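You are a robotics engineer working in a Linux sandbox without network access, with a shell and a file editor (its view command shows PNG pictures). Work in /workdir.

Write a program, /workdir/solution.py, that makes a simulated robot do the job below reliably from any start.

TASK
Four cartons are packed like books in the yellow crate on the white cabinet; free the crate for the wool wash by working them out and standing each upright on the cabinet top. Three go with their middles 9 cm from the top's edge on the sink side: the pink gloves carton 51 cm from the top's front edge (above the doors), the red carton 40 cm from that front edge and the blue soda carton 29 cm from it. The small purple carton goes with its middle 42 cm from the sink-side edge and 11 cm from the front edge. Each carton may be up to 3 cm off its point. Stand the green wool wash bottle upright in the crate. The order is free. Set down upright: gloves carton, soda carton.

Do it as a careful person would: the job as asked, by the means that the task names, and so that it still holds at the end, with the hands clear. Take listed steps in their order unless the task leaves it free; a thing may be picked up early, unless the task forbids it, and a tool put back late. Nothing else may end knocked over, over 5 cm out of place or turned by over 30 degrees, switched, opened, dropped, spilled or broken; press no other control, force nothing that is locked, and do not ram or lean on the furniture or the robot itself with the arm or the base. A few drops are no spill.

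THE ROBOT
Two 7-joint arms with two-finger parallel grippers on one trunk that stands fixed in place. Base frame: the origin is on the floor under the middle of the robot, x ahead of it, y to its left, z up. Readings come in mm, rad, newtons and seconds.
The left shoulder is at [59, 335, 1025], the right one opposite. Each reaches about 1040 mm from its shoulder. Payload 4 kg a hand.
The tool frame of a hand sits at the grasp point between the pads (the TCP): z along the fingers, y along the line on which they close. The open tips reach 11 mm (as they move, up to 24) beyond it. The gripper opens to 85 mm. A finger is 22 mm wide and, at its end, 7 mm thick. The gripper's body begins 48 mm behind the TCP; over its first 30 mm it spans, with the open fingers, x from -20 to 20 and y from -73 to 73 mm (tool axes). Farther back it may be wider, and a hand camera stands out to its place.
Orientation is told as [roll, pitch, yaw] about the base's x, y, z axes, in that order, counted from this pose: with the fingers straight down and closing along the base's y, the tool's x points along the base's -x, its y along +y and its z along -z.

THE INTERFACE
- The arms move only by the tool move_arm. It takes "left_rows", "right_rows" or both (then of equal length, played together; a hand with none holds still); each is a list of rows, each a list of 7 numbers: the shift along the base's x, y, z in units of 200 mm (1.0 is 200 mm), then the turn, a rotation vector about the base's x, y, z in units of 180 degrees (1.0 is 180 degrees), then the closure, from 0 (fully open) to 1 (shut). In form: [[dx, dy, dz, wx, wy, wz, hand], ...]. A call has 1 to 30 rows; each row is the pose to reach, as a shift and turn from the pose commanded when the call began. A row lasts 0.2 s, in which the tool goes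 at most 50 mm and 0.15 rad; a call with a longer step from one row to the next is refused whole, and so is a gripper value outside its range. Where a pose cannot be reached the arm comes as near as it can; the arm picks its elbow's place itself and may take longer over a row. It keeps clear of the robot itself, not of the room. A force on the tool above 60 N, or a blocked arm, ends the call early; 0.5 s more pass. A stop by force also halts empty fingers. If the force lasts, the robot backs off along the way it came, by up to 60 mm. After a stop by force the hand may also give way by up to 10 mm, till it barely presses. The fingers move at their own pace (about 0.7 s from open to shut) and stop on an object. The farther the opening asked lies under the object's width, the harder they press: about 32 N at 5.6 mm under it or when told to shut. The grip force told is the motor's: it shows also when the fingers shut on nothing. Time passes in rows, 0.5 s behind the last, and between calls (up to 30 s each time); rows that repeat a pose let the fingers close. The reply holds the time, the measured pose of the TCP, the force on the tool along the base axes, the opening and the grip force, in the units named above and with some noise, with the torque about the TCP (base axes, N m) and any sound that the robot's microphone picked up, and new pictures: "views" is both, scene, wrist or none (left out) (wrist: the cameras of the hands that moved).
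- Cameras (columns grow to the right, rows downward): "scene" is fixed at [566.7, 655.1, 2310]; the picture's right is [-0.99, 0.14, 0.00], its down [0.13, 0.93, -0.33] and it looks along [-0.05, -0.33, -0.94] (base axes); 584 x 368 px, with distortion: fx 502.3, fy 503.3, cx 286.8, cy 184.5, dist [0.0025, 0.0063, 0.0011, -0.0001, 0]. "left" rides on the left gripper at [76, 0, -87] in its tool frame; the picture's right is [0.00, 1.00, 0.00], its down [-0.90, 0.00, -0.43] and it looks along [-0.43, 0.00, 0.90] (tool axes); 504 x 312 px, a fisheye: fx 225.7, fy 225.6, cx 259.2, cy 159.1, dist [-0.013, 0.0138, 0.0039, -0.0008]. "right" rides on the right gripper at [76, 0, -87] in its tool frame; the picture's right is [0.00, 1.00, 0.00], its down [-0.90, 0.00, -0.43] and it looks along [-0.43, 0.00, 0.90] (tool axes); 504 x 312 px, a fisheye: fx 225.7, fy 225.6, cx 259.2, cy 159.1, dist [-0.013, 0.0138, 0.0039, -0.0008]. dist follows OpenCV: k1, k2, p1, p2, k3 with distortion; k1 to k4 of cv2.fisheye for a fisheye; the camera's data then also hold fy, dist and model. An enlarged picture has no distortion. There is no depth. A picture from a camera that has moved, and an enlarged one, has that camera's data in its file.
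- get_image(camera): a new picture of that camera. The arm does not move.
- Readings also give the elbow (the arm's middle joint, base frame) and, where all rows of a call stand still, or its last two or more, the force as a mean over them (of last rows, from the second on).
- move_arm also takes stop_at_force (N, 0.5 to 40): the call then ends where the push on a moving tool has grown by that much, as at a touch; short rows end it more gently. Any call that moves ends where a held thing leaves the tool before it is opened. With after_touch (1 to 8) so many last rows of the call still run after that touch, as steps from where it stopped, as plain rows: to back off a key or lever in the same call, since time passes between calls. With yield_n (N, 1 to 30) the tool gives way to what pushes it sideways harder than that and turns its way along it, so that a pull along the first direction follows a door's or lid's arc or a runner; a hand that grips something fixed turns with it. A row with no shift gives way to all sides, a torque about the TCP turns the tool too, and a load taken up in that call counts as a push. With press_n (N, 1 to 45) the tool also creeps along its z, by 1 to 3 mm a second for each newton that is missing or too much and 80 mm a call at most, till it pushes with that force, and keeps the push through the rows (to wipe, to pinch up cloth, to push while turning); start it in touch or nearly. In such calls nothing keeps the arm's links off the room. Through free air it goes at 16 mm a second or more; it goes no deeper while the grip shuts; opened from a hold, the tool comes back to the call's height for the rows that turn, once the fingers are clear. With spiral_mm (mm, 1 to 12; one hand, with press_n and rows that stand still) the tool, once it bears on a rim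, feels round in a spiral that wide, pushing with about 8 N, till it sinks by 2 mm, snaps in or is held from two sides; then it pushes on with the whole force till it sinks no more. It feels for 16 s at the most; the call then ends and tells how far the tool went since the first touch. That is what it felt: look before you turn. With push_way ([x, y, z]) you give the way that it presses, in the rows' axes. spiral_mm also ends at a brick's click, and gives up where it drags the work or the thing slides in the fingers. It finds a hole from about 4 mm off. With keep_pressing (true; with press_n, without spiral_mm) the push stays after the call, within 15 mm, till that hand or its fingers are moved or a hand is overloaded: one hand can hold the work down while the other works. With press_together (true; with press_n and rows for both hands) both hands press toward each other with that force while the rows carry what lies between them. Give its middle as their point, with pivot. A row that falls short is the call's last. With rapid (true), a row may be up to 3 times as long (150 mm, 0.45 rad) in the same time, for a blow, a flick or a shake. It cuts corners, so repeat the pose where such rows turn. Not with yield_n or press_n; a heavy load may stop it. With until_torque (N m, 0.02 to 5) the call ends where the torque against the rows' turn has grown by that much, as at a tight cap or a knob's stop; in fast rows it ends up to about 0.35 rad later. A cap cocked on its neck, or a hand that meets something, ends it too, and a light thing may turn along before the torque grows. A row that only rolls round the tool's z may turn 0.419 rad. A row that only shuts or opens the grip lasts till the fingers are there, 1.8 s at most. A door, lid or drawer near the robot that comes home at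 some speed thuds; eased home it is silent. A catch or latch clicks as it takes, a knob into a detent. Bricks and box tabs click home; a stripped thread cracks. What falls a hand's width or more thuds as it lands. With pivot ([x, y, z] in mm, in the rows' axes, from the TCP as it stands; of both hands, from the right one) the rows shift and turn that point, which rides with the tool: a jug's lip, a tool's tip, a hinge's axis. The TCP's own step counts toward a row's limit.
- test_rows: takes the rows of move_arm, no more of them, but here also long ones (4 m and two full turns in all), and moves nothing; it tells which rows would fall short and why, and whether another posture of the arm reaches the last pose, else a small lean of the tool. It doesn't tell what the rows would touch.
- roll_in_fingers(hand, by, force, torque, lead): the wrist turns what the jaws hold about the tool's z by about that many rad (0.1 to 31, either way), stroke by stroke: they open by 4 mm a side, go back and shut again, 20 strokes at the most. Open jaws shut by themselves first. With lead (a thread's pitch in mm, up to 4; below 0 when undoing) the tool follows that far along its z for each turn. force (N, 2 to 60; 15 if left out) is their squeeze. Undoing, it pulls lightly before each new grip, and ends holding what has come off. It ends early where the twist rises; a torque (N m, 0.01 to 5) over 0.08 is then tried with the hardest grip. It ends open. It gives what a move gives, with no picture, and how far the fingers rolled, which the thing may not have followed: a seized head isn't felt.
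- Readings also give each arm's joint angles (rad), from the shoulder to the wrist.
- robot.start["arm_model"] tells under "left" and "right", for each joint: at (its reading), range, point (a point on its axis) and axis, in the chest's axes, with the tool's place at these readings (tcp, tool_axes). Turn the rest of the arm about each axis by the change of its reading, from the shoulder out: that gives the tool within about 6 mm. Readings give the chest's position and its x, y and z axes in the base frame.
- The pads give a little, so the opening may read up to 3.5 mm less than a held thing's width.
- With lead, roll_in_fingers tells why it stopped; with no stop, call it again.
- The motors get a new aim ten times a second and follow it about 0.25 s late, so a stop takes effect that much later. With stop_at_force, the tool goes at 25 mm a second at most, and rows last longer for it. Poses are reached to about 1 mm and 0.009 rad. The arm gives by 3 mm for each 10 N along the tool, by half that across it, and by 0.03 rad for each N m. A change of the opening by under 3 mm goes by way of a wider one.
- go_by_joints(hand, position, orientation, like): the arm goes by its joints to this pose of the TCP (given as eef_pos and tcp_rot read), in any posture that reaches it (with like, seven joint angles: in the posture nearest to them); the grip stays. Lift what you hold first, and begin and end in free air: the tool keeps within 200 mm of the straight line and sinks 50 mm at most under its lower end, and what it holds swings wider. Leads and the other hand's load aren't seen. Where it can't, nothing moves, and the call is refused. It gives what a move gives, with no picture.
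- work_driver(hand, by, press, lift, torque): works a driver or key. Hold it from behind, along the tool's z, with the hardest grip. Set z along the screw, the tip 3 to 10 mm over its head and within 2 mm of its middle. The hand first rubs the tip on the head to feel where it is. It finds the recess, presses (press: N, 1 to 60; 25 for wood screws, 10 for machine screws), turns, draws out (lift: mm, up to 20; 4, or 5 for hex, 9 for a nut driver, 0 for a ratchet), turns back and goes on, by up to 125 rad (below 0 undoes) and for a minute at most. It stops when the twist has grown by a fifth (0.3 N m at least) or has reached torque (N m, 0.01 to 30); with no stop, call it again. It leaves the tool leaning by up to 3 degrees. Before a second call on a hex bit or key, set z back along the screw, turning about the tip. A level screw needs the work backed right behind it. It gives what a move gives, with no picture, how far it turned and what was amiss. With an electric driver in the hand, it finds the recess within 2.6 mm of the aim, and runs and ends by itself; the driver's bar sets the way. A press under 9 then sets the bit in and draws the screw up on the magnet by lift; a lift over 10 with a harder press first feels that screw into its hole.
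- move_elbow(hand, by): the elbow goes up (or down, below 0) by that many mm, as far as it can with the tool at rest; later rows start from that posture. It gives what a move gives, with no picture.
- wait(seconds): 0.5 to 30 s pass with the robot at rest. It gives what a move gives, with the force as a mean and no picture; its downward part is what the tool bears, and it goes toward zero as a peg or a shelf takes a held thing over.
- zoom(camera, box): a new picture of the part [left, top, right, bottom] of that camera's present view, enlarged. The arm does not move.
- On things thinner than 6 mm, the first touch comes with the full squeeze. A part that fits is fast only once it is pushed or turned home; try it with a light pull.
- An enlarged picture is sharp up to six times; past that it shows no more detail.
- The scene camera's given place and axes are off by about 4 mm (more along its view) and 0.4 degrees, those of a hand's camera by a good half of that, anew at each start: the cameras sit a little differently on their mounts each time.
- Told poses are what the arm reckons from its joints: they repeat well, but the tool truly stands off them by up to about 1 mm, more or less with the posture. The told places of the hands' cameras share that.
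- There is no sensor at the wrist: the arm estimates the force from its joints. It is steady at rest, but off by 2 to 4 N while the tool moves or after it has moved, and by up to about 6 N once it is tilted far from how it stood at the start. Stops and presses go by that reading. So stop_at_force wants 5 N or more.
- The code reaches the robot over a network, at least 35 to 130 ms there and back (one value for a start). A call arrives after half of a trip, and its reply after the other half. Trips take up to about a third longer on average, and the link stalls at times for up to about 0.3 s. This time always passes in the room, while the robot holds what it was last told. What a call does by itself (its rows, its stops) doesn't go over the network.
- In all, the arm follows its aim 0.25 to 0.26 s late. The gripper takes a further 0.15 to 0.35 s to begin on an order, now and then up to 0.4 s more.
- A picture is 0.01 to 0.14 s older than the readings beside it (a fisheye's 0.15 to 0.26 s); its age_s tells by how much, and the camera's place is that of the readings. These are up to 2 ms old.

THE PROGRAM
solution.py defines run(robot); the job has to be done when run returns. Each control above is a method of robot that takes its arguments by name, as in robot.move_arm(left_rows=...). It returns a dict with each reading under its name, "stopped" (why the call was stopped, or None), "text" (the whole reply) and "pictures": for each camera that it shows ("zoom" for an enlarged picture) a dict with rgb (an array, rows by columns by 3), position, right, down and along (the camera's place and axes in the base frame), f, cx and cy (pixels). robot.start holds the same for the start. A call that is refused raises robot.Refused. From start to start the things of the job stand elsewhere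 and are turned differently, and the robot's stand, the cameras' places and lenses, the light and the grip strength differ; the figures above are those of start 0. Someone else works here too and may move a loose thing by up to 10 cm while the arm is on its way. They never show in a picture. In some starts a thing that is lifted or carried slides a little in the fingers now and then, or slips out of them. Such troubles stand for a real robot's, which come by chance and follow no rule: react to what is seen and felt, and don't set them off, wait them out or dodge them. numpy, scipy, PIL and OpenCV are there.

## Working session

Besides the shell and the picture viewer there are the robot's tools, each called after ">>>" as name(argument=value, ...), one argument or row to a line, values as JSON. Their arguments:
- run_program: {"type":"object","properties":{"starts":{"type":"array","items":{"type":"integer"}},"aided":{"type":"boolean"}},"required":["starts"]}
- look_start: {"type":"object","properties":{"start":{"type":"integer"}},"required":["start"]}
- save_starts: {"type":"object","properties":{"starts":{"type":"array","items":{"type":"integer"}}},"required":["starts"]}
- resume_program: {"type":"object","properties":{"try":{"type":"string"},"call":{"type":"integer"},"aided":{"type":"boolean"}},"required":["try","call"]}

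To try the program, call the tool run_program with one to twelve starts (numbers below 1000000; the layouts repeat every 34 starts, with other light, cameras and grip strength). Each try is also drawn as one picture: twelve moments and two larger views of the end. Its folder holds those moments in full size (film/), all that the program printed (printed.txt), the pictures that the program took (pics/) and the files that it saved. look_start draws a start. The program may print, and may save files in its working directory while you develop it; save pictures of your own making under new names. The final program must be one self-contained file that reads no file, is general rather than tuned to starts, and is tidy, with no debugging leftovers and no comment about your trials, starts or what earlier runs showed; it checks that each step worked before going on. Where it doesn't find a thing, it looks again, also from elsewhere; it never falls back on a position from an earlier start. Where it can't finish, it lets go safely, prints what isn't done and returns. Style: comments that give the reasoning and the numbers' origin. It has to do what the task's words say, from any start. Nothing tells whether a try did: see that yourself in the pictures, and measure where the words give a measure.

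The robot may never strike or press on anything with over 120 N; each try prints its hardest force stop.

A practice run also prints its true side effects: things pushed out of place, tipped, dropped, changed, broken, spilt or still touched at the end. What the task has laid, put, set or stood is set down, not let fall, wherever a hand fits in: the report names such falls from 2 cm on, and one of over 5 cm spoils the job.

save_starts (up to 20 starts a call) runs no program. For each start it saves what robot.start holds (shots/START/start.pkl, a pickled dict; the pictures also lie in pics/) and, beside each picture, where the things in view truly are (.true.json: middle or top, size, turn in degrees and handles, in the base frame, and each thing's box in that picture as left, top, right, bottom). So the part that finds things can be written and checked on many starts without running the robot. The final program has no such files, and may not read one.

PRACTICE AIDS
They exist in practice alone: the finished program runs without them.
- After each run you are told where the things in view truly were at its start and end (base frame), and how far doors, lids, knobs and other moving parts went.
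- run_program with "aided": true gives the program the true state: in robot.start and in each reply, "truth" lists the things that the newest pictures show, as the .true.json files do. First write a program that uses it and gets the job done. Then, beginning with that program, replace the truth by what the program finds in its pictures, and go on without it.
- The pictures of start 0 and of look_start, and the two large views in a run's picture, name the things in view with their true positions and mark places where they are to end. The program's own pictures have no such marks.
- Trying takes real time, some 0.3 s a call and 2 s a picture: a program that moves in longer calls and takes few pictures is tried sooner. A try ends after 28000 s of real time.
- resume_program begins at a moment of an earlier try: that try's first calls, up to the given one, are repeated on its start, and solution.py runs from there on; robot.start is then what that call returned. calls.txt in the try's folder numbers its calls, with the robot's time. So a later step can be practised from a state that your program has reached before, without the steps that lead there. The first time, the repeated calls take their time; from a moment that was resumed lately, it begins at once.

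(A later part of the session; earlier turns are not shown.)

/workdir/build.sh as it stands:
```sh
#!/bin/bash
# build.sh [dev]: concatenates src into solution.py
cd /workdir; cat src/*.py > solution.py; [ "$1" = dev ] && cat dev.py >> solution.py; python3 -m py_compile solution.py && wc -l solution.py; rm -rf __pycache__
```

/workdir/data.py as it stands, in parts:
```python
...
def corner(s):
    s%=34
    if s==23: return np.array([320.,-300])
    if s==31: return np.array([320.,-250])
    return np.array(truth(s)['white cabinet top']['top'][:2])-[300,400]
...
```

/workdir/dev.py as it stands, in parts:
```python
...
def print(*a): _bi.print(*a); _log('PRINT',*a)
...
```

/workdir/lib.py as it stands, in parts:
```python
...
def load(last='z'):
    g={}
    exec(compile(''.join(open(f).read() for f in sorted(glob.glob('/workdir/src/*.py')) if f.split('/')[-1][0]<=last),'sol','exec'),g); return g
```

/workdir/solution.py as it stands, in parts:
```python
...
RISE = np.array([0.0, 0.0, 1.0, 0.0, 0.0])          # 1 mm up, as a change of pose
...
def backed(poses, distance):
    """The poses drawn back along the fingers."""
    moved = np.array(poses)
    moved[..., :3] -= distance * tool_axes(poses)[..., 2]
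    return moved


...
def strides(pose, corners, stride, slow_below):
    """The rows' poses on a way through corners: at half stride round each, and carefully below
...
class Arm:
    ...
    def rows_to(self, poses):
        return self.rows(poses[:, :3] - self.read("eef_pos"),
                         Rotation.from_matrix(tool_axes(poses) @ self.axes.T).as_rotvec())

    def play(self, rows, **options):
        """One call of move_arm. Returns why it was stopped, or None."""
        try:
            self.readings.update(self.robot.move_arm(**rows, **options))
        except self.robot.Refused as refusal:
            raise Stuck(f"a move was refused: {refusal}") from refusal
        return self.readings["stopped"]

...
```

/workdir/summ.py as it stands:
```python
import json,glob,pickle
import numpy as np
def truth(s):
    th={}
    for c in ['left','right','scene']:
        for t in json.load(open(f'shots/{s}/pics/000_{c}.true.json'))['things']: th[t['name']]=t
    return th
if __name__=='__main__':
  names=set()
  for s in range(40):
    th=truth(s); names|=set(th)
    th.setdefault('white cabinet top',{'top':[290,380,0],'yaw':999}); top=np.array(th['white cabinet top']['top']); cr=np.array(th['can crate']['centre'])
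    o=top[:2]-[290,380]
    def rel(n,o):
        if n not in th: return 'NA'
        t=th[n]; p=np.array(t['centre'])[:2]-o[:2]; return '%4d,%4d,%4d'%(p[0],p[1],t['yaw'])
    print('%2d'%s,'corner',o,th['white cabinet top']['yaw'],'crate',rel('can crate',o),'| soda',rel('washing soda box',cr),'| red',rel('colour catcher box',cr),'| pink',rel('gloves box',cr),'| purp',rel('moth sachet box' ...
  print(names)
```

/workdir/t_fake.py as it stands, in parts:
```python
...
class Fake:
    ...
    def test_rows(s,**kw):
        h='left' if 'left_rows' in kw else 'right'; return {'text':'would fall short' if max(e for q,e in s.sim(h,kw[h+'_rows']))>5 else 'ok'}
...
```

>>> run_program(
  starts=[252,253,254,255,256,257,258,259,260,261,262,263],
)

```text
start 252: the program ran to its end; ended at 330 s after 204 calls; force stops 0; side effects: none; picture: runs/026_start252/film.png
truly, at the start (base frame, mm): gloves box middle [422.0, 9.0, 964.0], turned 0.0 degrees; white cabinet top top [620.0, 250.0, 870.0], turned -90.0 degrees; colour catcher box middle [422.0, 53.0, 949.0], turned 0.0 degrees; washing soda box middle [422.0, 105.0, 959.0], turned 0.0 degrees; moth sachet box middle [422.0, -35.0, 944.0], turned 0.0 degrees; wool wash bottle middle [885.0, 155.0, 993.0], turned -180.0 degrees; ammonia bottle cap middle [614.0, 155.0, 1179.0], turned -49.0 degrees; ammonia bottle middle [614.0, 155.0, 1028.0], turned -49.0 degrees; bleach jug cap middle [689.0, 254.0, 1227.0], turned -35.0 degrees; can crate middle [422.0, 20.0, 915.0], turned -90.0 degrees; bleach jug middle [690.0, 253.0, 1053.0], turned -35.0 degrees
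truly, at the end (base frame, mm): gloves box middle [832.0, -55.0, 960.0], turned 20.0 degrees; white cabinet top top [620.0, 250.0, 870.0], turned -90.0 degrees; colour catcher box middle [729.0, -55.0, 945.0], turned 53.0 degrees; washing soda box middle [613.0, -55.0, 955.0], turned -65.0 degrees; moth sachet box middle [431.0, 274.0, 940.0], turned 59.0 degrees; wool wash bottle middle [426.0, 27.0, 997.0], turned 139.0 degrees; can crate top [422.0, 22.0, 874.0], turned -90.0 degrees; wool wash bottle cap middle [423.0, 30.0, 1132.0], turned 139.0 degrees; bleach jug cap middle [689.0, 254.0, 1227.0], turned -35.0 degrees; ammonia bottle cap middle [614.0, 155.0, 1179.0], turned -49.0 degrees
truly, parts that move: hot tap turns from 0 (shut) to 120 (open) degrees: 0 at the start, 0 to 0 on the way, 0 at the end; gas cock turns from 90 (shut) to 0 (open) degrees: -0 at the start, -0 to -0 on the way, -0 at the end; washer wall switch turns from -7 (shut) to 7 (open) degrees: 7 at the start, 7 to 7 on the way, 7 at the end; cold tap turns from 0 (shut) to 120 (open) degrees: 0 at the start, 0 to 0 on the way, 0 at the end
Trouble: the red carton has slid in the fingers.
Trouble: the purple carton has slid in the fingers.
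Done: the cartons stand at their points and the wool wash in the crate.

start 253: the program ran to its end; ended at 241 s after 148 calls; force stops 0; side effects: none; picture: runs/026_start253/film.png
truly, at the start (base frame, mm): gloves box middle [468.0, -141.0, 964.0], turned 0.0 degrees; white cabinet top top [670.0, 100.0, 870.0], turned -90.0 degrees; colour catcher box middle [468.0, -97.0, 949.0], turned 0.0 degrees; washing soda box middle [493.0, -37.0, 959.0], turned 0.0 degrees; moth sachet box middle [468.0, -185.0, 944.0], turned 0.0 degrees; wool wash bottle middle [933.0, 18.0, 993.0], turned 20.0 degrees; ammonia bottle cap middle [660.0, 5.0, 1179.0], turned -49.0 degrees; ammonia bottle middle [660.0, 5.0, 1028.0], turned -49.0 degrees; can crate middle [468.0, -130.0, 915.0], turned -90.0 degrees; bleach jug cap middle [735.0, 104.0, 1227.0], turned -35.0 degrees; bleach jug middle [736.0, 103.0, 1053.0], turned -35.0 degrees
truly, at the end (base frame, mm): gloves box middle [874.0, -208.0, 960.0], turned 8.0 degrees; white cabinet top top [670.0, 100.0, 870.0], turned -90.0 degrees; colour catcher box middle [766.0, -215.0, 945.0], turned 70.0 degrees; washing soda box middle [657.0, -208.0, 955.0], turned 62.0 degrees; moth sachet box middle [476.0, 122.0, 940.0], turned 47.0 degrees; wool wash bottle middle [472.0, -128.0, 997.0], turned 3.0 degrees; can crate top [468.0, -128.0, 874.0], turned -90.0 degrees; wool wash bottle cap middle [477.0, -128.0, 1132.0], turned 3.0 degrees
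truly, parts that move: hot tap turns from 0 (shut) to 120 (open) degrees: 0 at the start, 0 to 0 on the way, 0 at the end; gas cock turns from 90 (shut) to 0 (open) degrees: -0 at the start, -0 to -0 on the way, -0 at the end; washer wall switch turns from -7 (shut) to 7 (open) degrees: 7 at the start, 7 to 7 on the way, 7 at the end; cold tap turns from 0 (shut) to 120 (open) degrees: 0 at the start, 0 to 0 on the way, 0 at the end
Done: the cartons stand at their points and the wool wash in the crate.

start 254: the program ran to its end; ended at 258 s after 156 calls; force stops 0; side effects: none; picture: runs/026_start254/film.png
truly, at the start (base frame, mm): gloves box middle [452.0, -91.0, 964.0], turned 0.0 degrees; white cabinet top top [670.0, 150.0, 870.0], turned -90.0 degrees; colour catcher box middle [452.0, -47.0, 949.0], turned 0.0 degrees; washing soda box middle [452.0, 5.0, 959.0], turned 0.0 degrees; moth sachet box middle [452.0, -135.0, 944.0], turned 0.0 degrees; wool wash bottle middle [910.0, 95.0, 993.0], turned 126.0 degrees; ammonia bottle cap middle [644.0, 55.0, 1179.0], turned -49.0 degrees; can crate middle [452.0, -80.0, 915.0], turned -90.0 degrees; ammonia bottle middle [644.0, 55.0, 1028.0], turned -49.0 degrees; bleach jug cap middle [719.0, 154.0, 1227.0], turned -35.0 degrees; bleach jug middle [720.0, 153.0, 1053.0], turned -35.0 degrees
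truly, at the end (base frame, mm): gloves box middle [880.0, -158.0, 960.0], turned 12.0 degrees; colour catcher box middle [776.0, -156.0, 945.0], turned 64.0 degrees; washing soda box middle [659.0, -158.0, 955.0], turned 66.0 degrees; moth sachet box middle [480.0, 172.0, 940.0], turned 51.0 degrees; wool wash bottle middle [459.0, -82.0, 997.0], turned 82.0 degrees; wool wash bottle cap middle [459.0, -77.0, 1132.0], turned 82.0 degrees
truly, parts that move: hot tap turns from 0 (shut) to 120 (open) degrees: 0 at the start, 0 to 0 on the way, 0 at the end; gas cock turns from 90 (shut) to 0 (open) degrees: -0 at the start, -0 to -0 on the way, -0 at the end; washer wall switch turns from -7 (shut) to 7 (open) degrees: 7 at the start, 7 to 7 on the way, 7 at the end; cold tap turns from 0 (shut) to 120 (open) degrees: 0 at the start, 0 to 0 on the way, 0 at the end
Done: the cartons stand at their points and the wool wash in the crate.

start 255: the program ran to its end; ended at 272 s after 167 calls; force stops 0; side effects: none; picture: runs/026_start255/film.png
truly, at the start (base frame, mm): gloves box middle [440.0, -92.0, 964.0], turned 0.0 degrees; white cabinet top top [620.0, 100.0, 870.0], turned -90.0 degrees; colour catcher box middle [440.0, -48.0, 949.0], turned 0.0 degrees; washing soda box middle [421.0, 18.0, 959.0], turned 0.0 degrees; moth sachet box middle [440.0, -136.0, 944.0], turned 0.0 degrees; wool wash bottle middle [817.0, -33.0, 993.0], turned 30.0 degrees; ammonia bottle cap middle [632.0, 54.0, 1179.0], turned -49.0 degrees; can crate middle [440.0, -81.0, 915.0], turned -90.0 degrees; ammonia bottle middle [632.0, 54.0, 1028.0], turned -49.0 degrees; bleach jug cap middle [707.0, 153.0, 1227.0], turned -35.0 degrees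; bleach jug middle [708.0, 152.0, 1053.0], turned -35.0 degrees
truly, at the end (base frame, mm): gloves box middle [832.0, -207.0, 960.0], turned 9.0 degrees; white cabinet top top [620.0, 100.0, 870.0], turned -90.0 degrees; colour catcher box middle [724.0, -208.0, 945.0], turned 71.0 degrees; washing soda box middle [607.0, -207.0, 955.0], turned 62.0 degrees; moth sachet box middle [426.0, 123.0, 940.0], turned 41.0 degrees; wool wash bottle middle [437.0, -84.0, 997.0], turned 41.0 degrees; bleach jug cap middle [707.0, 153.0, 1227.0], turned -35.0 degrees; ammonia bottle cap middle [632.0, 54.0, 1179.0], turned -49.0 degrees
truly, parts that move: hot tap turns from 0 (shut) to 120 (open) degrees: 0 at the start, 0 to 0 on the way, 0 at the end; gas cock turns from 90 (shut) to 0 (open) degrees: -0 at the start, -0 to -0 on the way, -0 at the end; washer wall switch turns from -7 (shut) to 7 (open) degrees: 7 at the start, 7 to 7 on the way, 7 at the end; cold tap turns from 0 (shut) to 120 (open) degrees: 0 at the start, 0 to 0 on the way, 0 at the end
Trouble: the pink gloves carton slipped out of the fingers.
Trouble: the red carton has slid in the fingers.
Done: the cartons stand at their points and the wool wash in the crate.

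start 256: the program ran to its end; ended at 256 s after 166 calls; force stops 0; side effects: none; picture: runs/026_start256/film.png
truly, at the start (base frame, mm): gloves box middle [490.0, -73.0, 964.0], turned 0.0 degrees; white cabinet top top [670.0, 100.0, 870.0], turned -90.0 degrees; colour catcher box middle [490.0, -29.0, 949.0], turned 0.0 degrees; washing soda box middle [490.0, 23.0, 959.0], turned 0.0 degrees; moth sachet box middle [490.0, -117.0, 944.0], turned 0.0 degrees; wool wash bottle middle [839.0, -96.0, 993.0], turned 25.0 degrees; can crate middle [490.0, -62.0, 915.0], turned -90.0 degrees; ammonia bottle cap middle [682.0, 73.0, 1179.0], turned -49.0 degrees; ammonia bottle middle [682.0, 73.0, 1028.0], turned -49.0 degrees; bleach jug cap middle [757.0, 172.0, 1227.0], turned -35.0 degrees; bleach jug middle [758.0, 171.0, 1053.0], turned -35.0 degrees
truly, at the end (base frame, mm): gloves box middle [880.0, -207.0, 960.0], turned 29.0 degrees; white cabinet top top [670.0, 100.0, 870.0], turned -90.0 degrees; colour catcher box middle [767.0, -212.0, 945.0], turned 70.0 degrees; washing soda box middle [658.0, -207.0, 955.0], turned 62.0 degrees; moth sachet box middle [478.0, 129.0, 940.0], turned 17.0 degrees; wool wash bottle middle [488.0, -64.0, 997.0], turned 39.0 degrees
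truly, parts that move: hot tap turns from 0 (shut) to 120 (open) degrees: 0 at the start, 0 to 0 on the way, 0 at the end; gas cock turns from 90 (shut) to 0 (open) degrees: -0 at the start, -0 to -0 on the way, -0 at the end; washer wall switch turns from -7 (shut) to 7 (open) degrees: 7 at the start, 7 to 7 on the way, 7 at the end; cold tap turns from 0 (shut) to 120 (open) degrees: 0 at the start, 0 to 0 on the way, 0 at the end
Trouble: the pink gloves carton slipped out of the fingers.
Done: the cartons stand at their points and the wool wash in the crate.

start 257: the program ran to its end; ended at 256 s after 151 calls; force stops 0; side effects: none; picture: runs/026_start257/film.png
truly, at the start (base frame, mm): gloves box middle [440.0, 43.0, 964.0], turned 0.0 degrees; white cabinet top top [620.0, 200.0, 870.0], turned -90.0 degrees; colour catcher box middle [440.0, 87.0, 949.0], turned 0.0 degrees; washing soda box middle [440.0, 139.0, 959.0], turned 0.0 degrees; moth sachet box middle [440.0, -1.0, 944.0], turned 0.0 degrees; wool wash bottle middle [858.0, 90.0, 993.0], turned 180.0 degrees; ammonia bottle cap middle [632.0, 189.0, 1179.0], turned -49.0 degrees; ammonia bottle middle [632.0, 189.0, 1028.0], turned -49.0 degrees; can crate middle [440.0, 54.0, 915.0], turned -90.0 degrees; bleach jug cap middle [707.0, 288.0, 1227.0], turned -35.0 degrees; bleach jug middle [708.0, 287.0, 1053.0], turned -35.0 degrees
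truly, at the end (base frame, mm): gloves box middle [827.0, -110.0, 960.0], turned 16.0 degrees; white cabinet top top [620.0, 200.0, 870.0], turned -90.0 degrees; colour catcher box middle [723.0, -109.0, 945.0], turned 69.0 degrees; washing soda box middle [607.0, -109.0, 955.0], turned 63.0 degrees; moth sachet box middle [425.0, 227.0, 940.0], turned -7.0 degrees; wool wash bottle middle [443.0, 55.0, 997.0], turned 143.0 degrees; can crate top [440.0, 54.0, 874.0], turned -90.0 degrees; ammonia bottle cap middle [632.0, 189.0, 1179.0], turned -49.0 degrees; bleach jug cap middle [707.0, 288.0, 1227.0], turned -35.0 degrees; wool wash bottle cap middle [439.0, 57.0, 1132.0], turned 143.0 degrees
truly, parts that move: hot tap turns from 0 (shut) to 120 (open) degrees: 0 at the start, 0 to 0 on the way, 0 at the end; gas cock turns from 90 (shut) to 0 (open) degrees: -0 at the start, -0 to -0 on the way, -0 at the end; washer wall switch turns from -7 (shut) to 7 (open) degrees: 7 at the start, 7 to 7 on the way, 7 at the end; cold tap turns from 0 (shut) to 120 (open) degrees: 0 at the start, 0 to 0 on the way, 0 at the end
Done: the cartons stand at their points and the wool wash in the crate.

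start 258: the program ran to its end; ended at 239 s after 150 calls; force stops 0; side effects: none; picture: runs/026_start258/film.png
truly, at the start (base frame, mm): gloves box middle [490.0, -114.0, 964.0], turned 0.0 degrees; white cabinet top top [670.0, 100.0, 870.0], turned -90.0 degrees; colour catcher box middle [490.0, -70.0, 949.0], turned 0.0 degrees; washing soda box middle [514.0, -10.0, 959.0], turned 0.0 degrees; moth sachet box middle [490.0, -158.0, 944.0], turned 0.0 degrees; wool wash bottle middle [849.0, -90.0, 993.0], turned 1.0 degrees; ammonia bottle cap middle [682.0, 32.0, 1179.0], turned -49.0 degrees; ammonia bottle middle [682.0, 32.0, 1028.0], turned -49.0 degrees; can crate middle [490.0, -103.0, 915.0], turned -90.0 degrees; bleach jug middle [758.0, 130.0, 1053.0], turned -35.0 degrees; bleach jug cap middle [757.0, 131.0, 1227.0], turned -35.0 degrees; wool wash bottle cap middle [854.0, -90.0, 1128.0], turned 1.0 degrees
truly, at the end (base frame, mm): gloves box middle [880.0, -208.0, 960.0], turned 9.0 degrees; white cabinet top top [670.0, 100.0, 870.0], turned -90.0 degrees; colour catcher box middle [778.0, -208.0, 945.0], turned 61.0 degrees; washing soda box middle [661.0, -210.0, 955.0], turned 72.0 degrees; moth sachet box middle [480.0, 120.0, 940.0], turned 47.0 degrees; wool wash bottle middle [489.0, -99.0, 997.0], turned 13.0 degrees; can crate top [490.0, -99.0, 874.0], turned -90.0 degrees
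truly, parts that move: hot tap turns from 0 (shut) to 120 (open) degrees: 0 at the start, 0 to 0 on the way, 0 at the end; gas cock turns from 90 (shut) to 0 (open) degrees: -0 at the start, -0 to -0 on the way, -0 at the end; washer wall switch turns from -7 (shut) to 7 (open) degrees: 7 at the start, 7 to 7 on the way, 7 at the end; cold tap turns from 0 (shut) to 120 (open) degrees: 0 at the start, 0 to 0 on the way, 0 at the end
Done: the cartons stand at their points and the wool wash in the crate.

start 259: the program ran to its end; ended at 251 s after 151 calls; force stops 0; side effects: none; picture: runs/026_start259/film.png
truly, at the start (base frame, mm): gloves box middle [440.0, -91.0, 964.0], turned 0.0 degrees; white cabinet top top [620.0, 100.0, 870.0], turned -90.0 degrees; colour catcher box middle [440.0, -47.0, 949.0], turned 0.0 degrees; washing soda box middle [440.0, 5.0, 959.0], turned 0.0 degrees; moth sachet box middle [440.0, -135.0, 944.0], turned 0.0 degrees; wool wash bottle middle [896.0, -13.0, 993.0], turned 69.0 degrees; ammonia bottle cap middle [632.0, 55.0, 1179.0], turned -49.0 degrees; ammonia bottle middle [632.0, 55.0, 1028.0], turned -49.0 degrees; bleach jug middle [708.0, 153.0, 1053.0], turned -35.0 degrees; bleach jug cap middle [707.0, 154.0, 1227.0], turned -35.0 degrees; can crate middle [440.0, -80.0, 915.0], turned -90.0 degrees
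truly, at the end (base frame, mm): gloves box middle [829.0, -209.0, 960.0], turned 9.0 degrees; white cabinet top top [620.0, 100.0, 870.0], turned -90.0 degrees; colour catcher box middle [718.0, -214.0, 945.0], turned 71.0 degrees; washing soda box middle [609.0, -207.0, 955.0], turned 63.0 degrees; moth sachet box middle [428.0, 122.0, 940.0], turned 30.0 degrees; wool wash bottle middle [442.0, -86.0, 997.0], turned 36.0 degrees; can crate top [440.0, -79.0, 874.0], turned -90.0 degrees; bleach jug cap middle [707.0, 154.0, 1227.0], turned -35.0 degrees; ammonia bottle cap middle [632.0, 55.0, 1179.0], turned -49.0 degrees
truly, parts that move: hot tap turns from 0 (shut) to 120 (open) degrees: 0 at the start, 0 to 0 on the way, 0 at the end; gas cock turns from 90 (shut) to 0 (open) degrees: -0 at the start, -0 to -0 on the way, -0 at the end; washer wall switch turns from -7 (shut) to 7 (open) degrees: 7 at the start, 7 to 7 on the way, 7 at the end; cold tap turns from 0 (shut) to 120 (open) degrees: 0 at the start, 0 to 0 on the way, 0 at the end
Done: the cartons stand at their points and the wool wash in the crate.

start 260: the program ran to its end; ended at 251 s after 147 calls; force stops 0; side effects: none; picture: runs/026_start260/film.png
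truly, at the start (base frame, mm): gloves box middle [458.0, -41.0, 964.0], turned 0.0 degrees; white cabinet top top [670.0, 200.0, 870.0], turned -90.0 degrees; colour catcher box middle [458.0, 3.0, 949.0], turned 0.0 degrees; washing soda box middle [479.0, 65.0, 959.0], turned 0.0 degrees; moth sachet box middle [458.0, -85.0, 944.0], turned 0.0 degrees; wool wash bottle middle [896.0, 65.0, 993.0], turned -88.0 degrees; ammonia bottle cap middle [650.0, 105.0, 1179.0], turned -49.0 degrees; ammonia bottle middle [650.0, 105.0, 1028.0], turned -49.0 degrees; can crate middle [458.0, -30.0, 915.0], turned -90.0 degrees; bleach jug middle [726.0, 203.0, 1053.0], turned -35.0 degrees; bleach jug cap middle [725.0, 204.0, 1227.0], turned -35.0 degrees
truly, at the end (base frame, mm): gloves box middle [878.0, -111.0, 960.0], turned 15.0 degrees; colour catcher box middle [773.0, -108.0, 945.0], turned 68.0 degrees; washing soda box middle [657.0, -110.0, 955.0], turned 61.0 degrees; moth sachet box middle [476.0, 221.0, 940.0], turned 53.0 degrees; wool wash bottle middle [471.0, -25.0, 997.0], turned -136.0 degrees; can crate top [458.0, -29.0, 874.0], turned -90.0 degrees; wool wash bottle cap middle [468.0, -28.0, 1132.0], turned -136.0 degrees
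truly, parts that move: hot tap turns from 0 (shut) to 120 (open) degrees: 0 at the start, 0 to 0 on the way, 0 at the end; gas cock turns from 90 (shut) to 0 (open) degrees: -0 at the start, -0 to -0 on the way, -0 at the end; washer wall switch turns from -7 (shut) to 7 (open) degrees: 7 at the start, 7 to 7 on the way, 7 at the end; cold tap turns from 0 (shut) to 120 (open) degrees: 0 at the start, 0 to 0 on the way, 0 at the end
Trouble: the left arm did not get to where it was sent.
Done: the cartons stand at their points and the wool wash in the crate.

start 261: the program ran to its end; ended at 249 s after 150 calls; force stops 0; side effects: none; picture: runs/026_start261/film.png
truly, at the start (base frame, mm): gloves box middle [396.0, -141.0, 964.0], turned 0.0 degrees; colour catcher box middle [396.0, -97.0, 949.0], turned 0.0 degrees; washing soda box middle [375.0, -31.0, 959.0], turned 0.0 degrees; moth sachet box middle [396.0, -185.0, 944.0], turned 0.0 degrees; wool wash bottle middle [871.0, -8.0, 993.0], turned -110.0 degrees; ammonia bottle cap middle [588.0, 5.0, 1179.0], turned -49.0 degrees; bleach jug cap middle [663.0, 104.0, 1227.0], turned -35.0 degrees; ammonia bottle middle [588.0, 5.0, 1028.0], turned -49.0 degrees; can crate middle [396.0, -130.0, 915.0], turned -90.0 degrees; bleach jug middle [664.0, 103.0, 1053.0], turned -35.0 degrees
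truly, at the end (base frame, mm): gloves box middle [830.0, -209.0, 960.0], turned 9.0 degrees; colour catcher box middle [722.0, -213.0, 945.0], turned 71.0 degrees; washing soda box middle [612.0, -204.0, 955.0], turned 63.0 degrees; moth sachet box middle [432.0, 125.0, 940.0], turned 51.0 degrees; wool wash bottle middle [393.0, -122.0, 997.0], turned -52.0 degrees; bleach jug cap middle [663.0, 104.0, 1227.0], turned -35.0 degrees; wool wash bottle cap middle [396.0, -126.0, 1132.0], turned -52.0 degrees; ammonia bottle cap middle [588.0, 5.0, 1179.0], turned -49.0 degrees
truly, parts that move: hot tap turns from 0 (shut) to 120 (open) degrees: 0 at the start, 0 to 0 on the way, 0 at the end; gas cock turns from 90 (shut) to 0 (open) degrees: -0 at the start, -0 to -0 on the way, -0 at the end; washer wall switch turns from -7 (shut) to 7 (open) degrees: 7 at the start, 7 to 7 on the way, 7 at the end; cold tap turns from 0 (shut) to 120 (open) degrees: 0 at the start, 0 to 0 on the way, 0 at the end
Done: the cartons stand at their points and the wool wash in the crate.

start 262: the program ran to its end; ended at 231 s after 143 calls; force stops 0; side effects: none; picture: runs/026_start262/film.png
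truly, at the start (base frame, mm): gloves box middle [440.0, -53.0, 964.0], turned 0.0 degrees; white cabinet top top [620.0, 150.0, 870.0], turned -90.0 degrees; colour catcher box middle [440.0, -9.0, 949.0], turned 0.0 degrees; washing soda box middle [440.0, 43.0, 959.0], turned 0.0 degrees; moth sachet box middle [440.0, -97.0, 944.0], turned 0.0 degrees; wool wash bottle middle [802.0, -56.0, 993.0], turned -58.0 degrees; ammonia bottle cap middle [632.0, 93.0, 1179.0], turned -49.0 degrees; ammonia bottle middle [632.0, 93.0, 1028.0], turned -49.0 degrees; can crate middle [440.0, -42.0, 915.0], turned -90.0 degrees; bleach jug cap middle [707.0, 192.0, 1227.0], turned -35.0 degrees; bleach jug middle [708.0, 191.0, 1053.0], turned -35.0 degrees; wool wash bottle cap middle [804.0, -60.0, 1128.0], turned -58.0 degrees
truly, at the end (base frame, mm): gloves box middle [822.0, -169.0, 960.0], turned 33.0 degrees; white cabinet top top [620.0, 150.0, 870.0], turned -90.0 degrees; colour catcher box middle [719.0, -162.0, 945.0], turned 65.0 degrees; washing soda box middle [608.0, -160.0, 955.0], turned 68.0 degrees; moth sachet box middle [423.0, 169.0, 940.0], turned 55.0 degrees; wool wash bottle middle [436.0, -45.0, 997.0], turned -41.0 degrees; bleach jug cap middle [707.0, 192.0, 1227.0], turned -35.0 degrees; ammonia bottle cap middle [632.0, 93.0, 1179.0], turned -49.0 degrees; wool wash bottle cap middle [439.0, -48.0, 1132.0], turned -41.0 degrees
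truly, parts that move: hot tap turns from 0 (shut) to 120 (open) degrees: 0 at the start, 0 to 0 on the way, 0 at the end; gas cock turns from 90 (shut) to 0 (open) degrees: -0 at the start, -0 to -0 on the way, -0 at the end; cold tap turns from 0 (shut) to 120 (open) degrees: 0 at the start, 0 to 0 on the way, 0 at the end; washer wall switch turns from -7 (shut) to 7 (open) degrees: 7 at the start, 7 to 7 on the way, 7 at the end
Done: the cartons stand at their points and the wool wash in the crate.

start 263: the program ran to its end; ended at 237 s after 145 calls; force stops 0; side effects: none; picture: runs/026_start263/film.png
truly, at the start (base frame, mm): gloves box middle [440.0, -32.0, 964.0], turned 0.0 degrees; white cabinet top top [620.0, 150.0, 870.0], turned -90.0 degrees; colour catcher box middle [440.0, 12.0, 949.0], turned 0.0 degrees; washing soda box middle [440.0, 64.0, 959.0], turned 0.0 degrees; moth sachet box middle [440.0, -76.0, 944.0], turned 0.0 degrees; wool wash bottle middle [772.0, -32.0, 993.0], turned 145.0 degrees; ammonia bottle cap middle [632.0, 114.0, 1179.0], turned -49.0 degrees; ammonia bottle middle [632.0, 114.0, 1028.0], turned -49.0 degrees; can crate middle [440.0, -21.0, 915.0], turned -90.0 degrees; bleach jug middle [708.0, 212.0, 1053.0], turned -35.0 degrees; bleach jug cap middle [707.0, 213.0, 1227.0], turned -35.0 degrees; wool wash bottle cap middle [768.0, -30.0, 1128.0], turned 145.0 degrees
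truly, at the end (base frame, mm): gloves box middle [826.0, -155.0, 960.0], turned 13.0 degrees; white cabinet top top [620.0, 150.0, 870.0], turned -90.0 degrees; colour catcher box middle [717.0, -160.0, 945.0], turned 66.0 degrees; washing soda box middle [606.0, -153.0, 955.0], turned 69.0 degrees; moth sachet box middle [426.0, 177.0, 940.0], turned 25.0 degrees; wool wash bottle middle [444.0, -22.0, 997.0], turned 163.0 degrees; can crate top [440.0, -21.0, 874.0], turned -90.0 degrees; bleach jug cap middle [707.0, 213.0, 1227.0], turned -35.0 degrees; ammonia bottle cap middle [632.0, 114.0, 1179.0], turned -49.0 degrees; wool wash bottle cap middle [439.0, -20.0, 1132.0], turned 163.0 degrees
truly, parts that move: hot tap turns from 0 (shut) to 120 (open) degrees: 0 at the start, 0 to 0 on the way, 0 at the end; gas cock turns from 90 (shut) to 0 (open) degrees: -0 at the start, -0 to -0 on the way, -0 at the end; washer wall switch turns from -7 (shut) to 7 (open) degrees: 7 at the start, 7 to 7 on the way, 7 at the end; cold tap turns from 0 (shut) to 120 (open) degrees: 0 at the start, 0 to 0 on the way, 0 at the end
Trouble: the purple carton slipped out of the fingers.
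Done: the cartons stand at their points and the wool wash in the crate.
```

```bash
cd /workdir && cp solution.py /tmp/solution_026.py; cat t_miss.py; ls runs/026_start260; python3 t_miss.py '026*' 2>&1 | tail -15; cat runs/026_start260/calls.txt | cut -c1-160 | tail -60
```

```text
"""true misses at the end of aided runs"""
import sys; from data import *
G={'pink':(510,90),'red':(400,90),'blue':(290,90),'purple':(110,420)}; A=[]
for d in sorted(glob.glob('runs/'+sys.argv[1])):
    X=list(run(d)); T=X[-1]['T']; c=corner(X[0]['start']); m=[np.linalg.norm(np.array(T[k]['centre'][:2])-c-G[k]) for k in G]; A.append(m)
    print(X[0]['start'],np.round(m).astype(int),'tilt',[int(T[k]['tilt']) for k in (*G,'bottle')],'bottle-crate',np.round(np.subtract(T['bottle']['centre'],T['crate']['centre'])[:2]))
print(np.max(A,0))
calls.txt
film
film.png
pics
printed.txt
solution.py
Traceback (most recent call last):
  File "/workdir/t_miss.py", line 5, in <module>
    X=list(run(d)); T=X[-1]['T']; c=corner(X[0]['start']); m=[np.linalg.norm(np.array(T[k]['centre'][:2])-c-G[k]) for k in G]; A.append(m)
  File "/workdir/data.py", line 18, in run
    for i,(tag,r) in enumerate(pickle.load(open(d+'/log.pkl','rb'))):
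                                           ~~~~^^^^^^^^^^^^^^^^^^^
FileNotFoundError: [Errno 2] No such file or directory: 'runs/026_start252/log.pkl'
88 146.9 s move_arm
89 146.9 s get_image
90 147.2 s get_image
91 147.3 s get_image
92 150.4 s move_arm
93 151.7 s move_arm
94 153.5 s move_arm
95 153.5 s get_image
96 155.3 s move_arm
97 155.3 s get_image
98 159.0 s move_arm
99 161.4 s go_by_joints
100 162.6 s test_rows
101 164.6 s move_arm
102 164.6 s get_image
103 164.7 s get_image
104 164.8 s get_image
105 166.8 s move_arm
106 166.8 s get_image
107 169.9 s move_arm
108 172.2 s move_arm
109 172.2 s get_image
110 175.0 s move_arm
111 175.0 s get_image
112 180.8 s move_arm
113 180.8 s get_image
114 181.1 s get_image
115 181.2 s get_image
116 184.6 s move_arm
117 185.8 s move_arm
118 187.5 s move_arm
119 187.6 s get_image
120 189.4 s move_arm
121 189.4 s get_image
122 193.1 s move_arm
123 196.3 s go_by_joints
124 200.1 s go_by_joints
125 202.5 s test_rows
126 205.1 s move_arm
127 205.1 s get_image
128 205.2 s get_image
129 205.3 s get_image
130 207.3 s move_arm
131 207.4 s get_image
132 210.5 s move_arm
133 212.5 s move_arm
134 218.5 s move_arm
135 225.2 s move_arm
136 227.5 s move_arm
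137 227.6 s get_image
138 227.6 s get_image
139 229.3 s move_arm
140 233.7 s move_arm
141 235.8 s move_arm
142 236.6 s move_arm
143 241.4 s move_arm
144 250.3 s go_by_joints
145 250.4 s get_image
146 250.5 s get_image
147 250.6 s get_image
```

View /workdir/runs/026_start260/film.png

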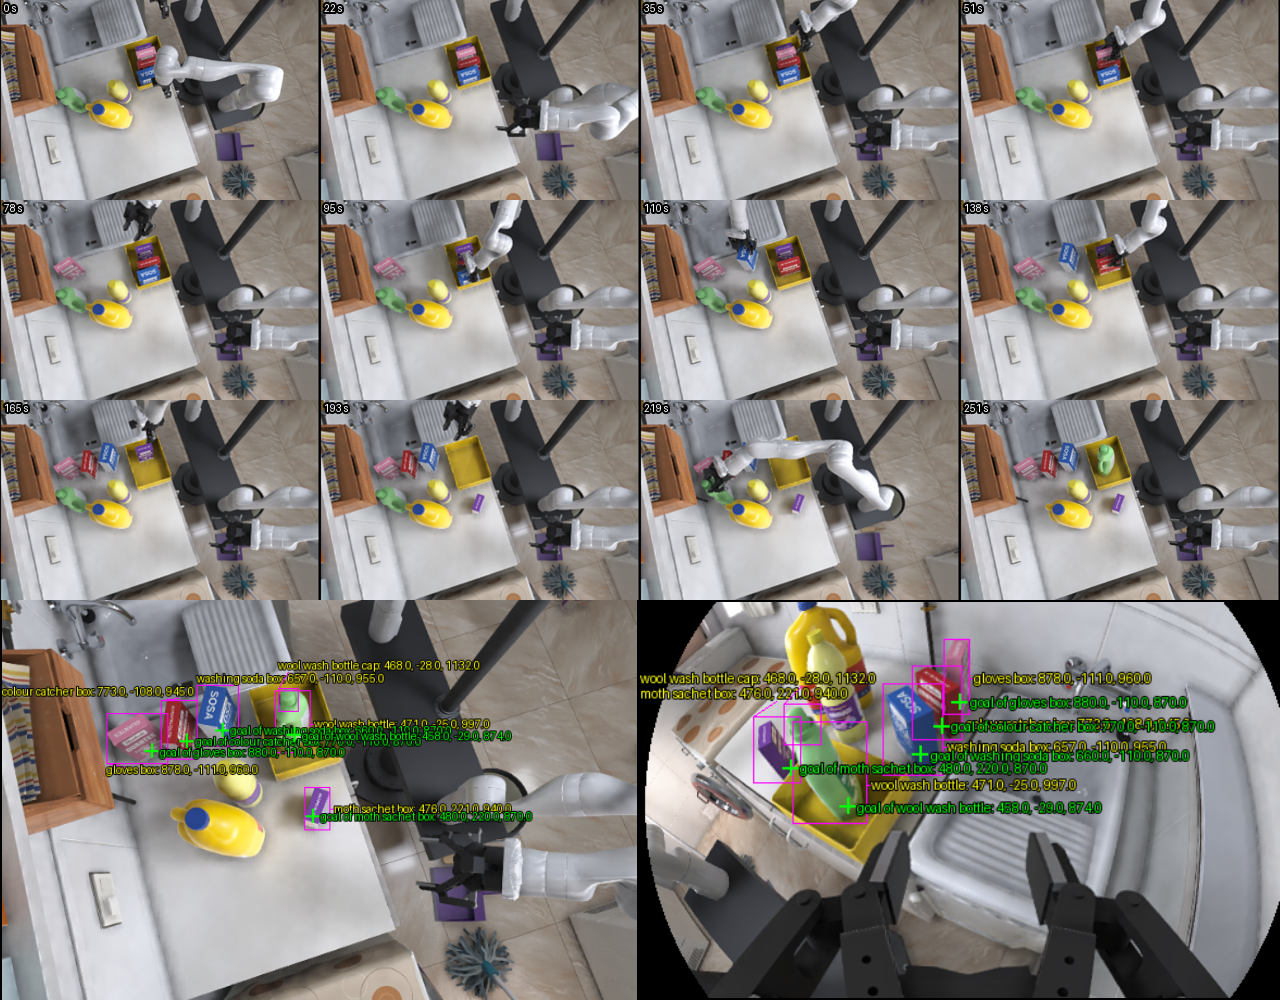

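```bash
cd /workdir && head -45 runs/026_start260/calls.txt | paste - - - ; cat runs/026_start260/printed.txt; head -32 runs/026_start258/calls.txt | paste - - -; ls runs/026_start260/film runs/026_start260/pics | head -40
```

```text
1 1.8 s move_arm	2 5.3 s move_arm	3 7.0 s move_arm
4 10.8 s move_arm	5 14.0 s go_by_joints	6 16.6 s go_by_joints
7 16.6 s get_image	8 16.7 s get_image	9 18.9 s go_by_joints
10 21.9 s go_by_joints	11 22.0 s get_image	12 22.1 s get_image
13 22.1 s get_image	14 29.0 s go_by_joints	15 33.1 s go_by_joints
16 34.9 s move_arm	17 34.9 s get_image	18 40.2 s move_arm
19 41.3 s go_by_joints	20 43.0 s test_rows	21 45.7 s move_arm
22 45.7 s get_image	23 45.8 s get_image	24 45.9 s get_image
25 47.9 s move_arm	26 48.0 s get_image	27 51.0 s move_arm
28 52.4 s move_arm	29 52.4 s get_image	30 55.7 s move_arm
31 55.7 s get_image	32 62.5 s move_arm	33 65.9 s move_arm
34 65.9 s get_image	35 66.2 s get_image	36 66.3 s get_image
37 69.2 s move_arm	38 70.4 s move_arm	39 72.1 s move_arm
40 72.2 s get_image	41 73.9 s move_arm	42 73.9 s get_image
43 78.4 s move_arm	44 80.8 s go_by_joints	45 82.1 s test_rows
Trouble: the left arm did not get to where it was sent.
Done: the cartons stand at their points and the wool wash in the crate.
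1 1.8 s move_arm	2 5.3 s move_arm	3 7.1 s move_arm
4 10.9 s move_arm	5 14.5 s go_by_joints	6 16.9 s go_by_joints
7 17.0 s get_image	8 17.1 s get_image	9 19.4 s go_by_joints
10 22.4 s go_by_joints	11 22.4 s get_image	12 22.5 s get_image
13 22.6 s get_image	14 29.3 s go_by_joints	15 33.4 s go_by_joints
16 35.2 s move_arm	17 35.2 s get_image	18 39.8 s move_arm
19 40.5 s go_by_joints	20 42.2 s test_rows	21 44.0 s move_arm
22 44.0 s get_image	23 44.1 s get_image	24 44.2 s get_image
25 46.1 s move_arm	26 46.1 s get_image	27 49.2 s move_arm
28 50.9 s move_arm	29 50.9 s get_image	30 54.1 s move_arm
31 54.1 s get_image	32 60.9 s move_arm	
runs/026_start260/film:
00_0s.png
01_22s.png
02_35s.png
03_51s.png
04_78s.png
05_95s.png
06_110s.png
07_138s.png
08_165s.png
09_193s.png
10_219s.png
11_251s.png

runs/026_start260/pics:
000_left.json
000_left.png
000_right.json
000_right.png
000_scene.json
000_scene.png
010_left.json
010_left.png
011_right.json
011_right.png
015_left.json
015_left.png
016_right.json
016_right.png
017_scene.json
017_scene.png
023_right.json
023_right.png
030_right.json
030_right.png
031_left.json
031_left.png
032_scene.json
032_scene.png
034_right.json
```

```bash
cd /workdir && python3 - <<'E'
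import numpy as np
from data import corner
G=[(510,90),(400,90),(290,90),(110,420)]
E={252:[(832,-55),(729,-55),(613,-55),(431,274)],253:[(874,-208),(766,-215),(657,-208),(476,122)],254:[(880,-158),(776,-156),(659,-158),(480,172)],255:[(832,-207),(724,-208),(607,-207),(426,123)],256:[(880,-207),(767,-212),(658,-207),(478,129)],257:[(827,-110),(723,-109),(607,-109),(425,227)],258:[(880,-208),(778,-208),(661,-210),(480,120)],259:[(829,-209),(718,-214),(609,-207),(428,122)],260:[(878,-111),(773,-108),(657,-110),(476,221)],261:[(830,-209),(722,-213),(612,-204),(432,125)],262:[(822,-169),(719,-162),(608,-160),(423,169)],263:[(826,-155),(717,-160),(606,-153),(426,177)]}
for s,e in E.items(): print(s,corner(s),np.round(np.linalg.norm(np.array(e)-corner(s)-G,axis=1)))
E
```

```text
252 [ 320. -150.] [ 5. 10.  6.  4.]
253 [ 370. -300.] [6. 6. 4. 4.]
254 [ 370. -250.] [2. 7. 2. 2.]
255 [ 320. -300.] [4. 4. 4. 5.]
256 [ 370. -300.] [3. 4. 4. 9.]
257 [ 320. -200.] [3. 3. 3. 9.]
258 [ 370. -300.] [2. 8. 1. 0.]
259 [ 320. -300.] [1. 4. 3. 3.]
260 [ 370. -200.] [2. 4. 3. 4.]
261 [ 320. -300.] [1. 4. 6. 5.]
262 [ 320. -250.] [12.  2.  2.  7.]
263 [ 320. -250.] [6. 3. 8. 8.]
```

```bash
cd /workdir && cat > exp/retreat.py <<'E'

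def run(robot):
    np.set_printoptions(precision=2,suppress=True,linewidth=200)
    r=dict(robot.start); print(r['text'][:900])
    class A(Arm):
        def __init__(s): s.robot,s.readings,s.side,s.asked=robot,r,'left',72
    a=A(); print(a.pose)
    for name,p in (('back',backed(a.pose,55)),('up',a.pose+55*RISE),('both',backed(a.pose,40)+30*RISE)):
        print(name,robot.test_rows(**a.rows_to(strides(a.pose,[p],12,0)))['text'][:500])
    a.play(a.rows_to(strides(a.pose,[backed(a.pose,55)],12,0))); print(r['text'][:700])
E
cat src/*.py exp/retreat.py > solution.py
```

```text
(no output)
```

>>> resume_program(
  try="026_start260",
  call=141,
)

```text
start 260: the program ran to its end; ended at 237 s after 4 calls; force stops 0; side effects: none; picture: runs/027_start260/film.png
truly, at the start (base frame, mm): gloves box middle [458.0, -41.0, 964.0], turned 0.0 degrees; white cabinet top top [670.0, 200.0, 870.0], turned -90.0 degrees; colour catcher box middle [458.0, 3.0, 949.0], turned 0.0 degrees; washing soda box middle [479.0, 65.0, 959.0], turned 0.0 degrees; moth sachet box middle [458.0, -85.0, 944.0], turned 0.0 degrees; wool wash bottle middle [896.0, 65.0, 993.0], turned -88.0 degrees; ammonia bottle cap middle [650.0, 105.0, 1179.0], turned -49.0 degrees; ammonia bottle middle [650.0, 105.0, 1028.0], turned -49.0 degrees; can crate middle [458.0, -30.0, 915.0], turned -90.0 degrees; bleach jug middle [726.0, 203.0, 1053.0], turned -35.0 degrees; bleach jug cap middle [725.0, 204.0, 1227.0], turned -35.0 degrees
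truly, at the end (base frame, mm): gloves box middle [878.0, -111.0, 960.0], turned 15.0 degrees; white cabinet top top [670.0, 200.0, 870.0], turned -90.0 degrees; colour catcher box middle [773.0, -108.0, 945.0], turned 68.0 degrees; washing soda box middle [657.0, -110.0, 955.0], turned 61.0 degrees; moth sachet box middle [476.0, 221.0, 940.0], turned 53.0 degrees; wool wash bottle middle [471.0, -25.0, 997.0], turned -136.0 degrees; wool wash bottle cap middle [468.0, -28.0, 1132.0], turned -136.0 degrees; can crate middle [458.0, -29.0, 915.0], turned -90.0 degrees; ammonia bottle cap middle [650.0, 105.0, 1179.0], turned -49.0 degrees; ammonia bottle middle [650.0, 105.0, 1028.0], turned -49.0 degrees; bleach jug middle [726.0, 203.0, 1053.0], turned -35.0 degrees; bleach jug cap middle [725.0, 204.0, 1227.0], turned -35.0 degrees
truly, parts that move: hot tap turns from 0 (shut) to 120 (open) degrees: 0 at the start, 0 to 0 on the way, 0 at the end; gas cock turns from 90 (shut) to 0 (open) degrees: -0 at the start, -0 to -0 on the way, -0 at the end; washer wall switch turns from -7 (shut) to 7 (open) degrees: 7 at the start, 7 to 7 on the way, 7 at the end; cold tap turns from 0 (shut) to 120 (open) degrees: 0 at the start, 0 to 0 on the way, 0 at the end
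clock: 235.8
left_eef_pos: [462.5, -23.8, 1122.8]
left_tcp_rot: [0.007, 1.03, 2.433]
left_wrist_force: [0.8, -0.9, -2.4]
left_mean force: [0.73, -1.16, -3.54]
left_torque: [-0.07, -0.28, -0.21]
left_finger_gap: 72.3
left_gripper_force: 0.0
left_joint angles: [-0.042, 0.035, -0.775, 2.094, -1.332, -0.028, 1.339]
left_elbow: [70.0, 338.0, 1445.1]
right_eef_pos: [330.0, -397.1, 1300.0]
right_tcp_rot: [-0.002, 0.96, -2.707]
right_wrist_force: [-2.1, -0.7, -1.7]
right_mean force: [-2.16, -0.61, -1.48]
right_torque: [-0.26, -0.79, -0.13]
right_finger_gap: 54.3
right_gripper_force: 0.1
right_joint angles: [0.494, -0.726, 0.585, 1.733, -0.094, 1.189, 0.571]
right_elbow: [-181.0, -467.1, 1341.8]
left joints allow a turn about the tool's z of: [0.0, 0.0]
chest position: [-0.0, -0.1, 1024.7]
chest axes: [[1.0, 0.0, 0.0], [0.0, 1.0, 0.0], [0.0, 0.0, 1.0]]
[ 462.5   -23.8  1122.8   -40.94   59.02]
back left hand would fall short: row 1 (row 1: the arm can't take that pose from this posture; short by 15.0 mm and 0.052 rad; another posture of the arm reaches the last pose)
up every row is in reach
both left hand would fall short: row 1 (row 1: the arm can't take that pose from this posture; short by 15.0 mm and 0.052 rad; another posture of the arm reaches the last pose)
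clock: 236.7
left_eef_pos: [462.5, -23.8, 1122.6]
left_tcp_rot: [0.007, 1.028, 2.435]
left_wrist_force: [1.1, -0.8, -2.2]
left_torque: [-0.06, -0.23, -0.19]
left_finger_gap: 72.3
left_gripper_force: 0.0
left_joint angles: [-0.042, 0.035, -0.775, 2.094, -1.332, -0.028, 1.339]
left_elbow: [70.0, 338.0, 1445.1]
left hand out of reach, approached as far as the arm can: row 1 (row 1: the arm can't take that pose from this posture; short by 15.0 mm and 0.052 rad)
right_eef_pos: [330.0, -397.1, 1300.0]
right_tcp_rot: [-0.002, 0.96, -2.707]
right_wrist_force: [-2.1, -0.7, -1.5]
right_torque: [-0.23, -0.76, -0.13]
right_finger_gap: 54.3
right_gripper_force: 0.0
right_joint angles: [0.494, -0.726, 0.5
```

```bash
cd /workdir && ./build.sh && cat runs/0{15,16,18,20,21,22,23,24,26}_*/printed.txt | grep -E "Trouble|Stopped" | sed -E 's/(pink gloves carton|red carton|purple carton|blue soda carton|wool wash bottle)/X/' | sort | uniq -c | sort -rn; python3 - <<'E'
import glob,pickle,numpy as np,collections
# how near to the straight wrist do the arms get, by stage?
D=collections.defaultdict(list)
for d in sorted(glob.glob('/workdir/runs/02[034]_*')):
    try: L=pickle.load(open(d+'/log.pkl','rb'))
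    except Exception: continue
    m={}
    for tag,r in L:
        for h in('left','right'):
            if h+'_joint angles' in r and tag.split('/')[0] in('pink','red','blue','purple','bottle'):
                k=tag.split('/')[0]; m[k]=min(m.get(k,9),r[h+'_joint angles'][5])
    for k in m: D[k].append(m[k])
for k in D: print(k,np.round(np.sort(D[k]),2)[:24])
E
```

```text
1641 solution.py
     36 Trouble: the X slipped out of the fingers.
     24 Trouble: the X has slid in the fingers.
     21 Trouble: no clear way to move the X.
      9 Trouble: the fingers did not close on the X as expected.
      6 Trouble: the X does not stay put.
      3 Trouble: the X is not seen standing near its last place.
      2 Trouble: the fingers met something on the way to the X.
      2 Trouble: the X seems to have tipped over.
      1 Trouble: the left arm did not get to where it was sent.
      1 Stopped: the X is not seen standing anywhere.
pink [0.44 0.45 0.52 0.56 0.56 0.57 0.58 0.59 0.6  0.61 0.62 0.62 0.62 0.62
 0.64 0.65 0.65 0.65 0.66 0.66 0.67 0.67 0.67 0.68]
blue [0.81 0.88 0.9  0.9  0.9  0.97 0.99 1.01 1.02 1.03 1.03 1.03 1.03 1.04
 1.04 1.04 1.04 1.04 1.04 1.04 1.04 1.04 1.04 1.04]
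red [0.65 0.7  0.74 0.74 0.76 0.76 0.78 0.78 0.79 0.8  0.81 0.81 0.83 0.84
 0.85 0.86 0.88 0.88 0.88 0.88 0.88 0.9  0.9  0.9 ]
purple [0.46 0.71 0.71 0.71 0.72 0.73 0.82 0.84 0.84 0.84 0.85 0.85 0.86 0.93
 0.93 0.95 0.95 0.97 0.98 0.98 0.99 1.   1.   1.  ]
bottle [-1.28 -0.7  -0.42 -0.23 -0.09 -0.08 -0.08 -0.07 -0.07 -0.07 -0.06 -0.06
 -0.06 -0.06 -0.06 -0.05 -0.05 -0.05 -0.05 -0.05 -0.04 -0.04 -0.04 -0.04]
```

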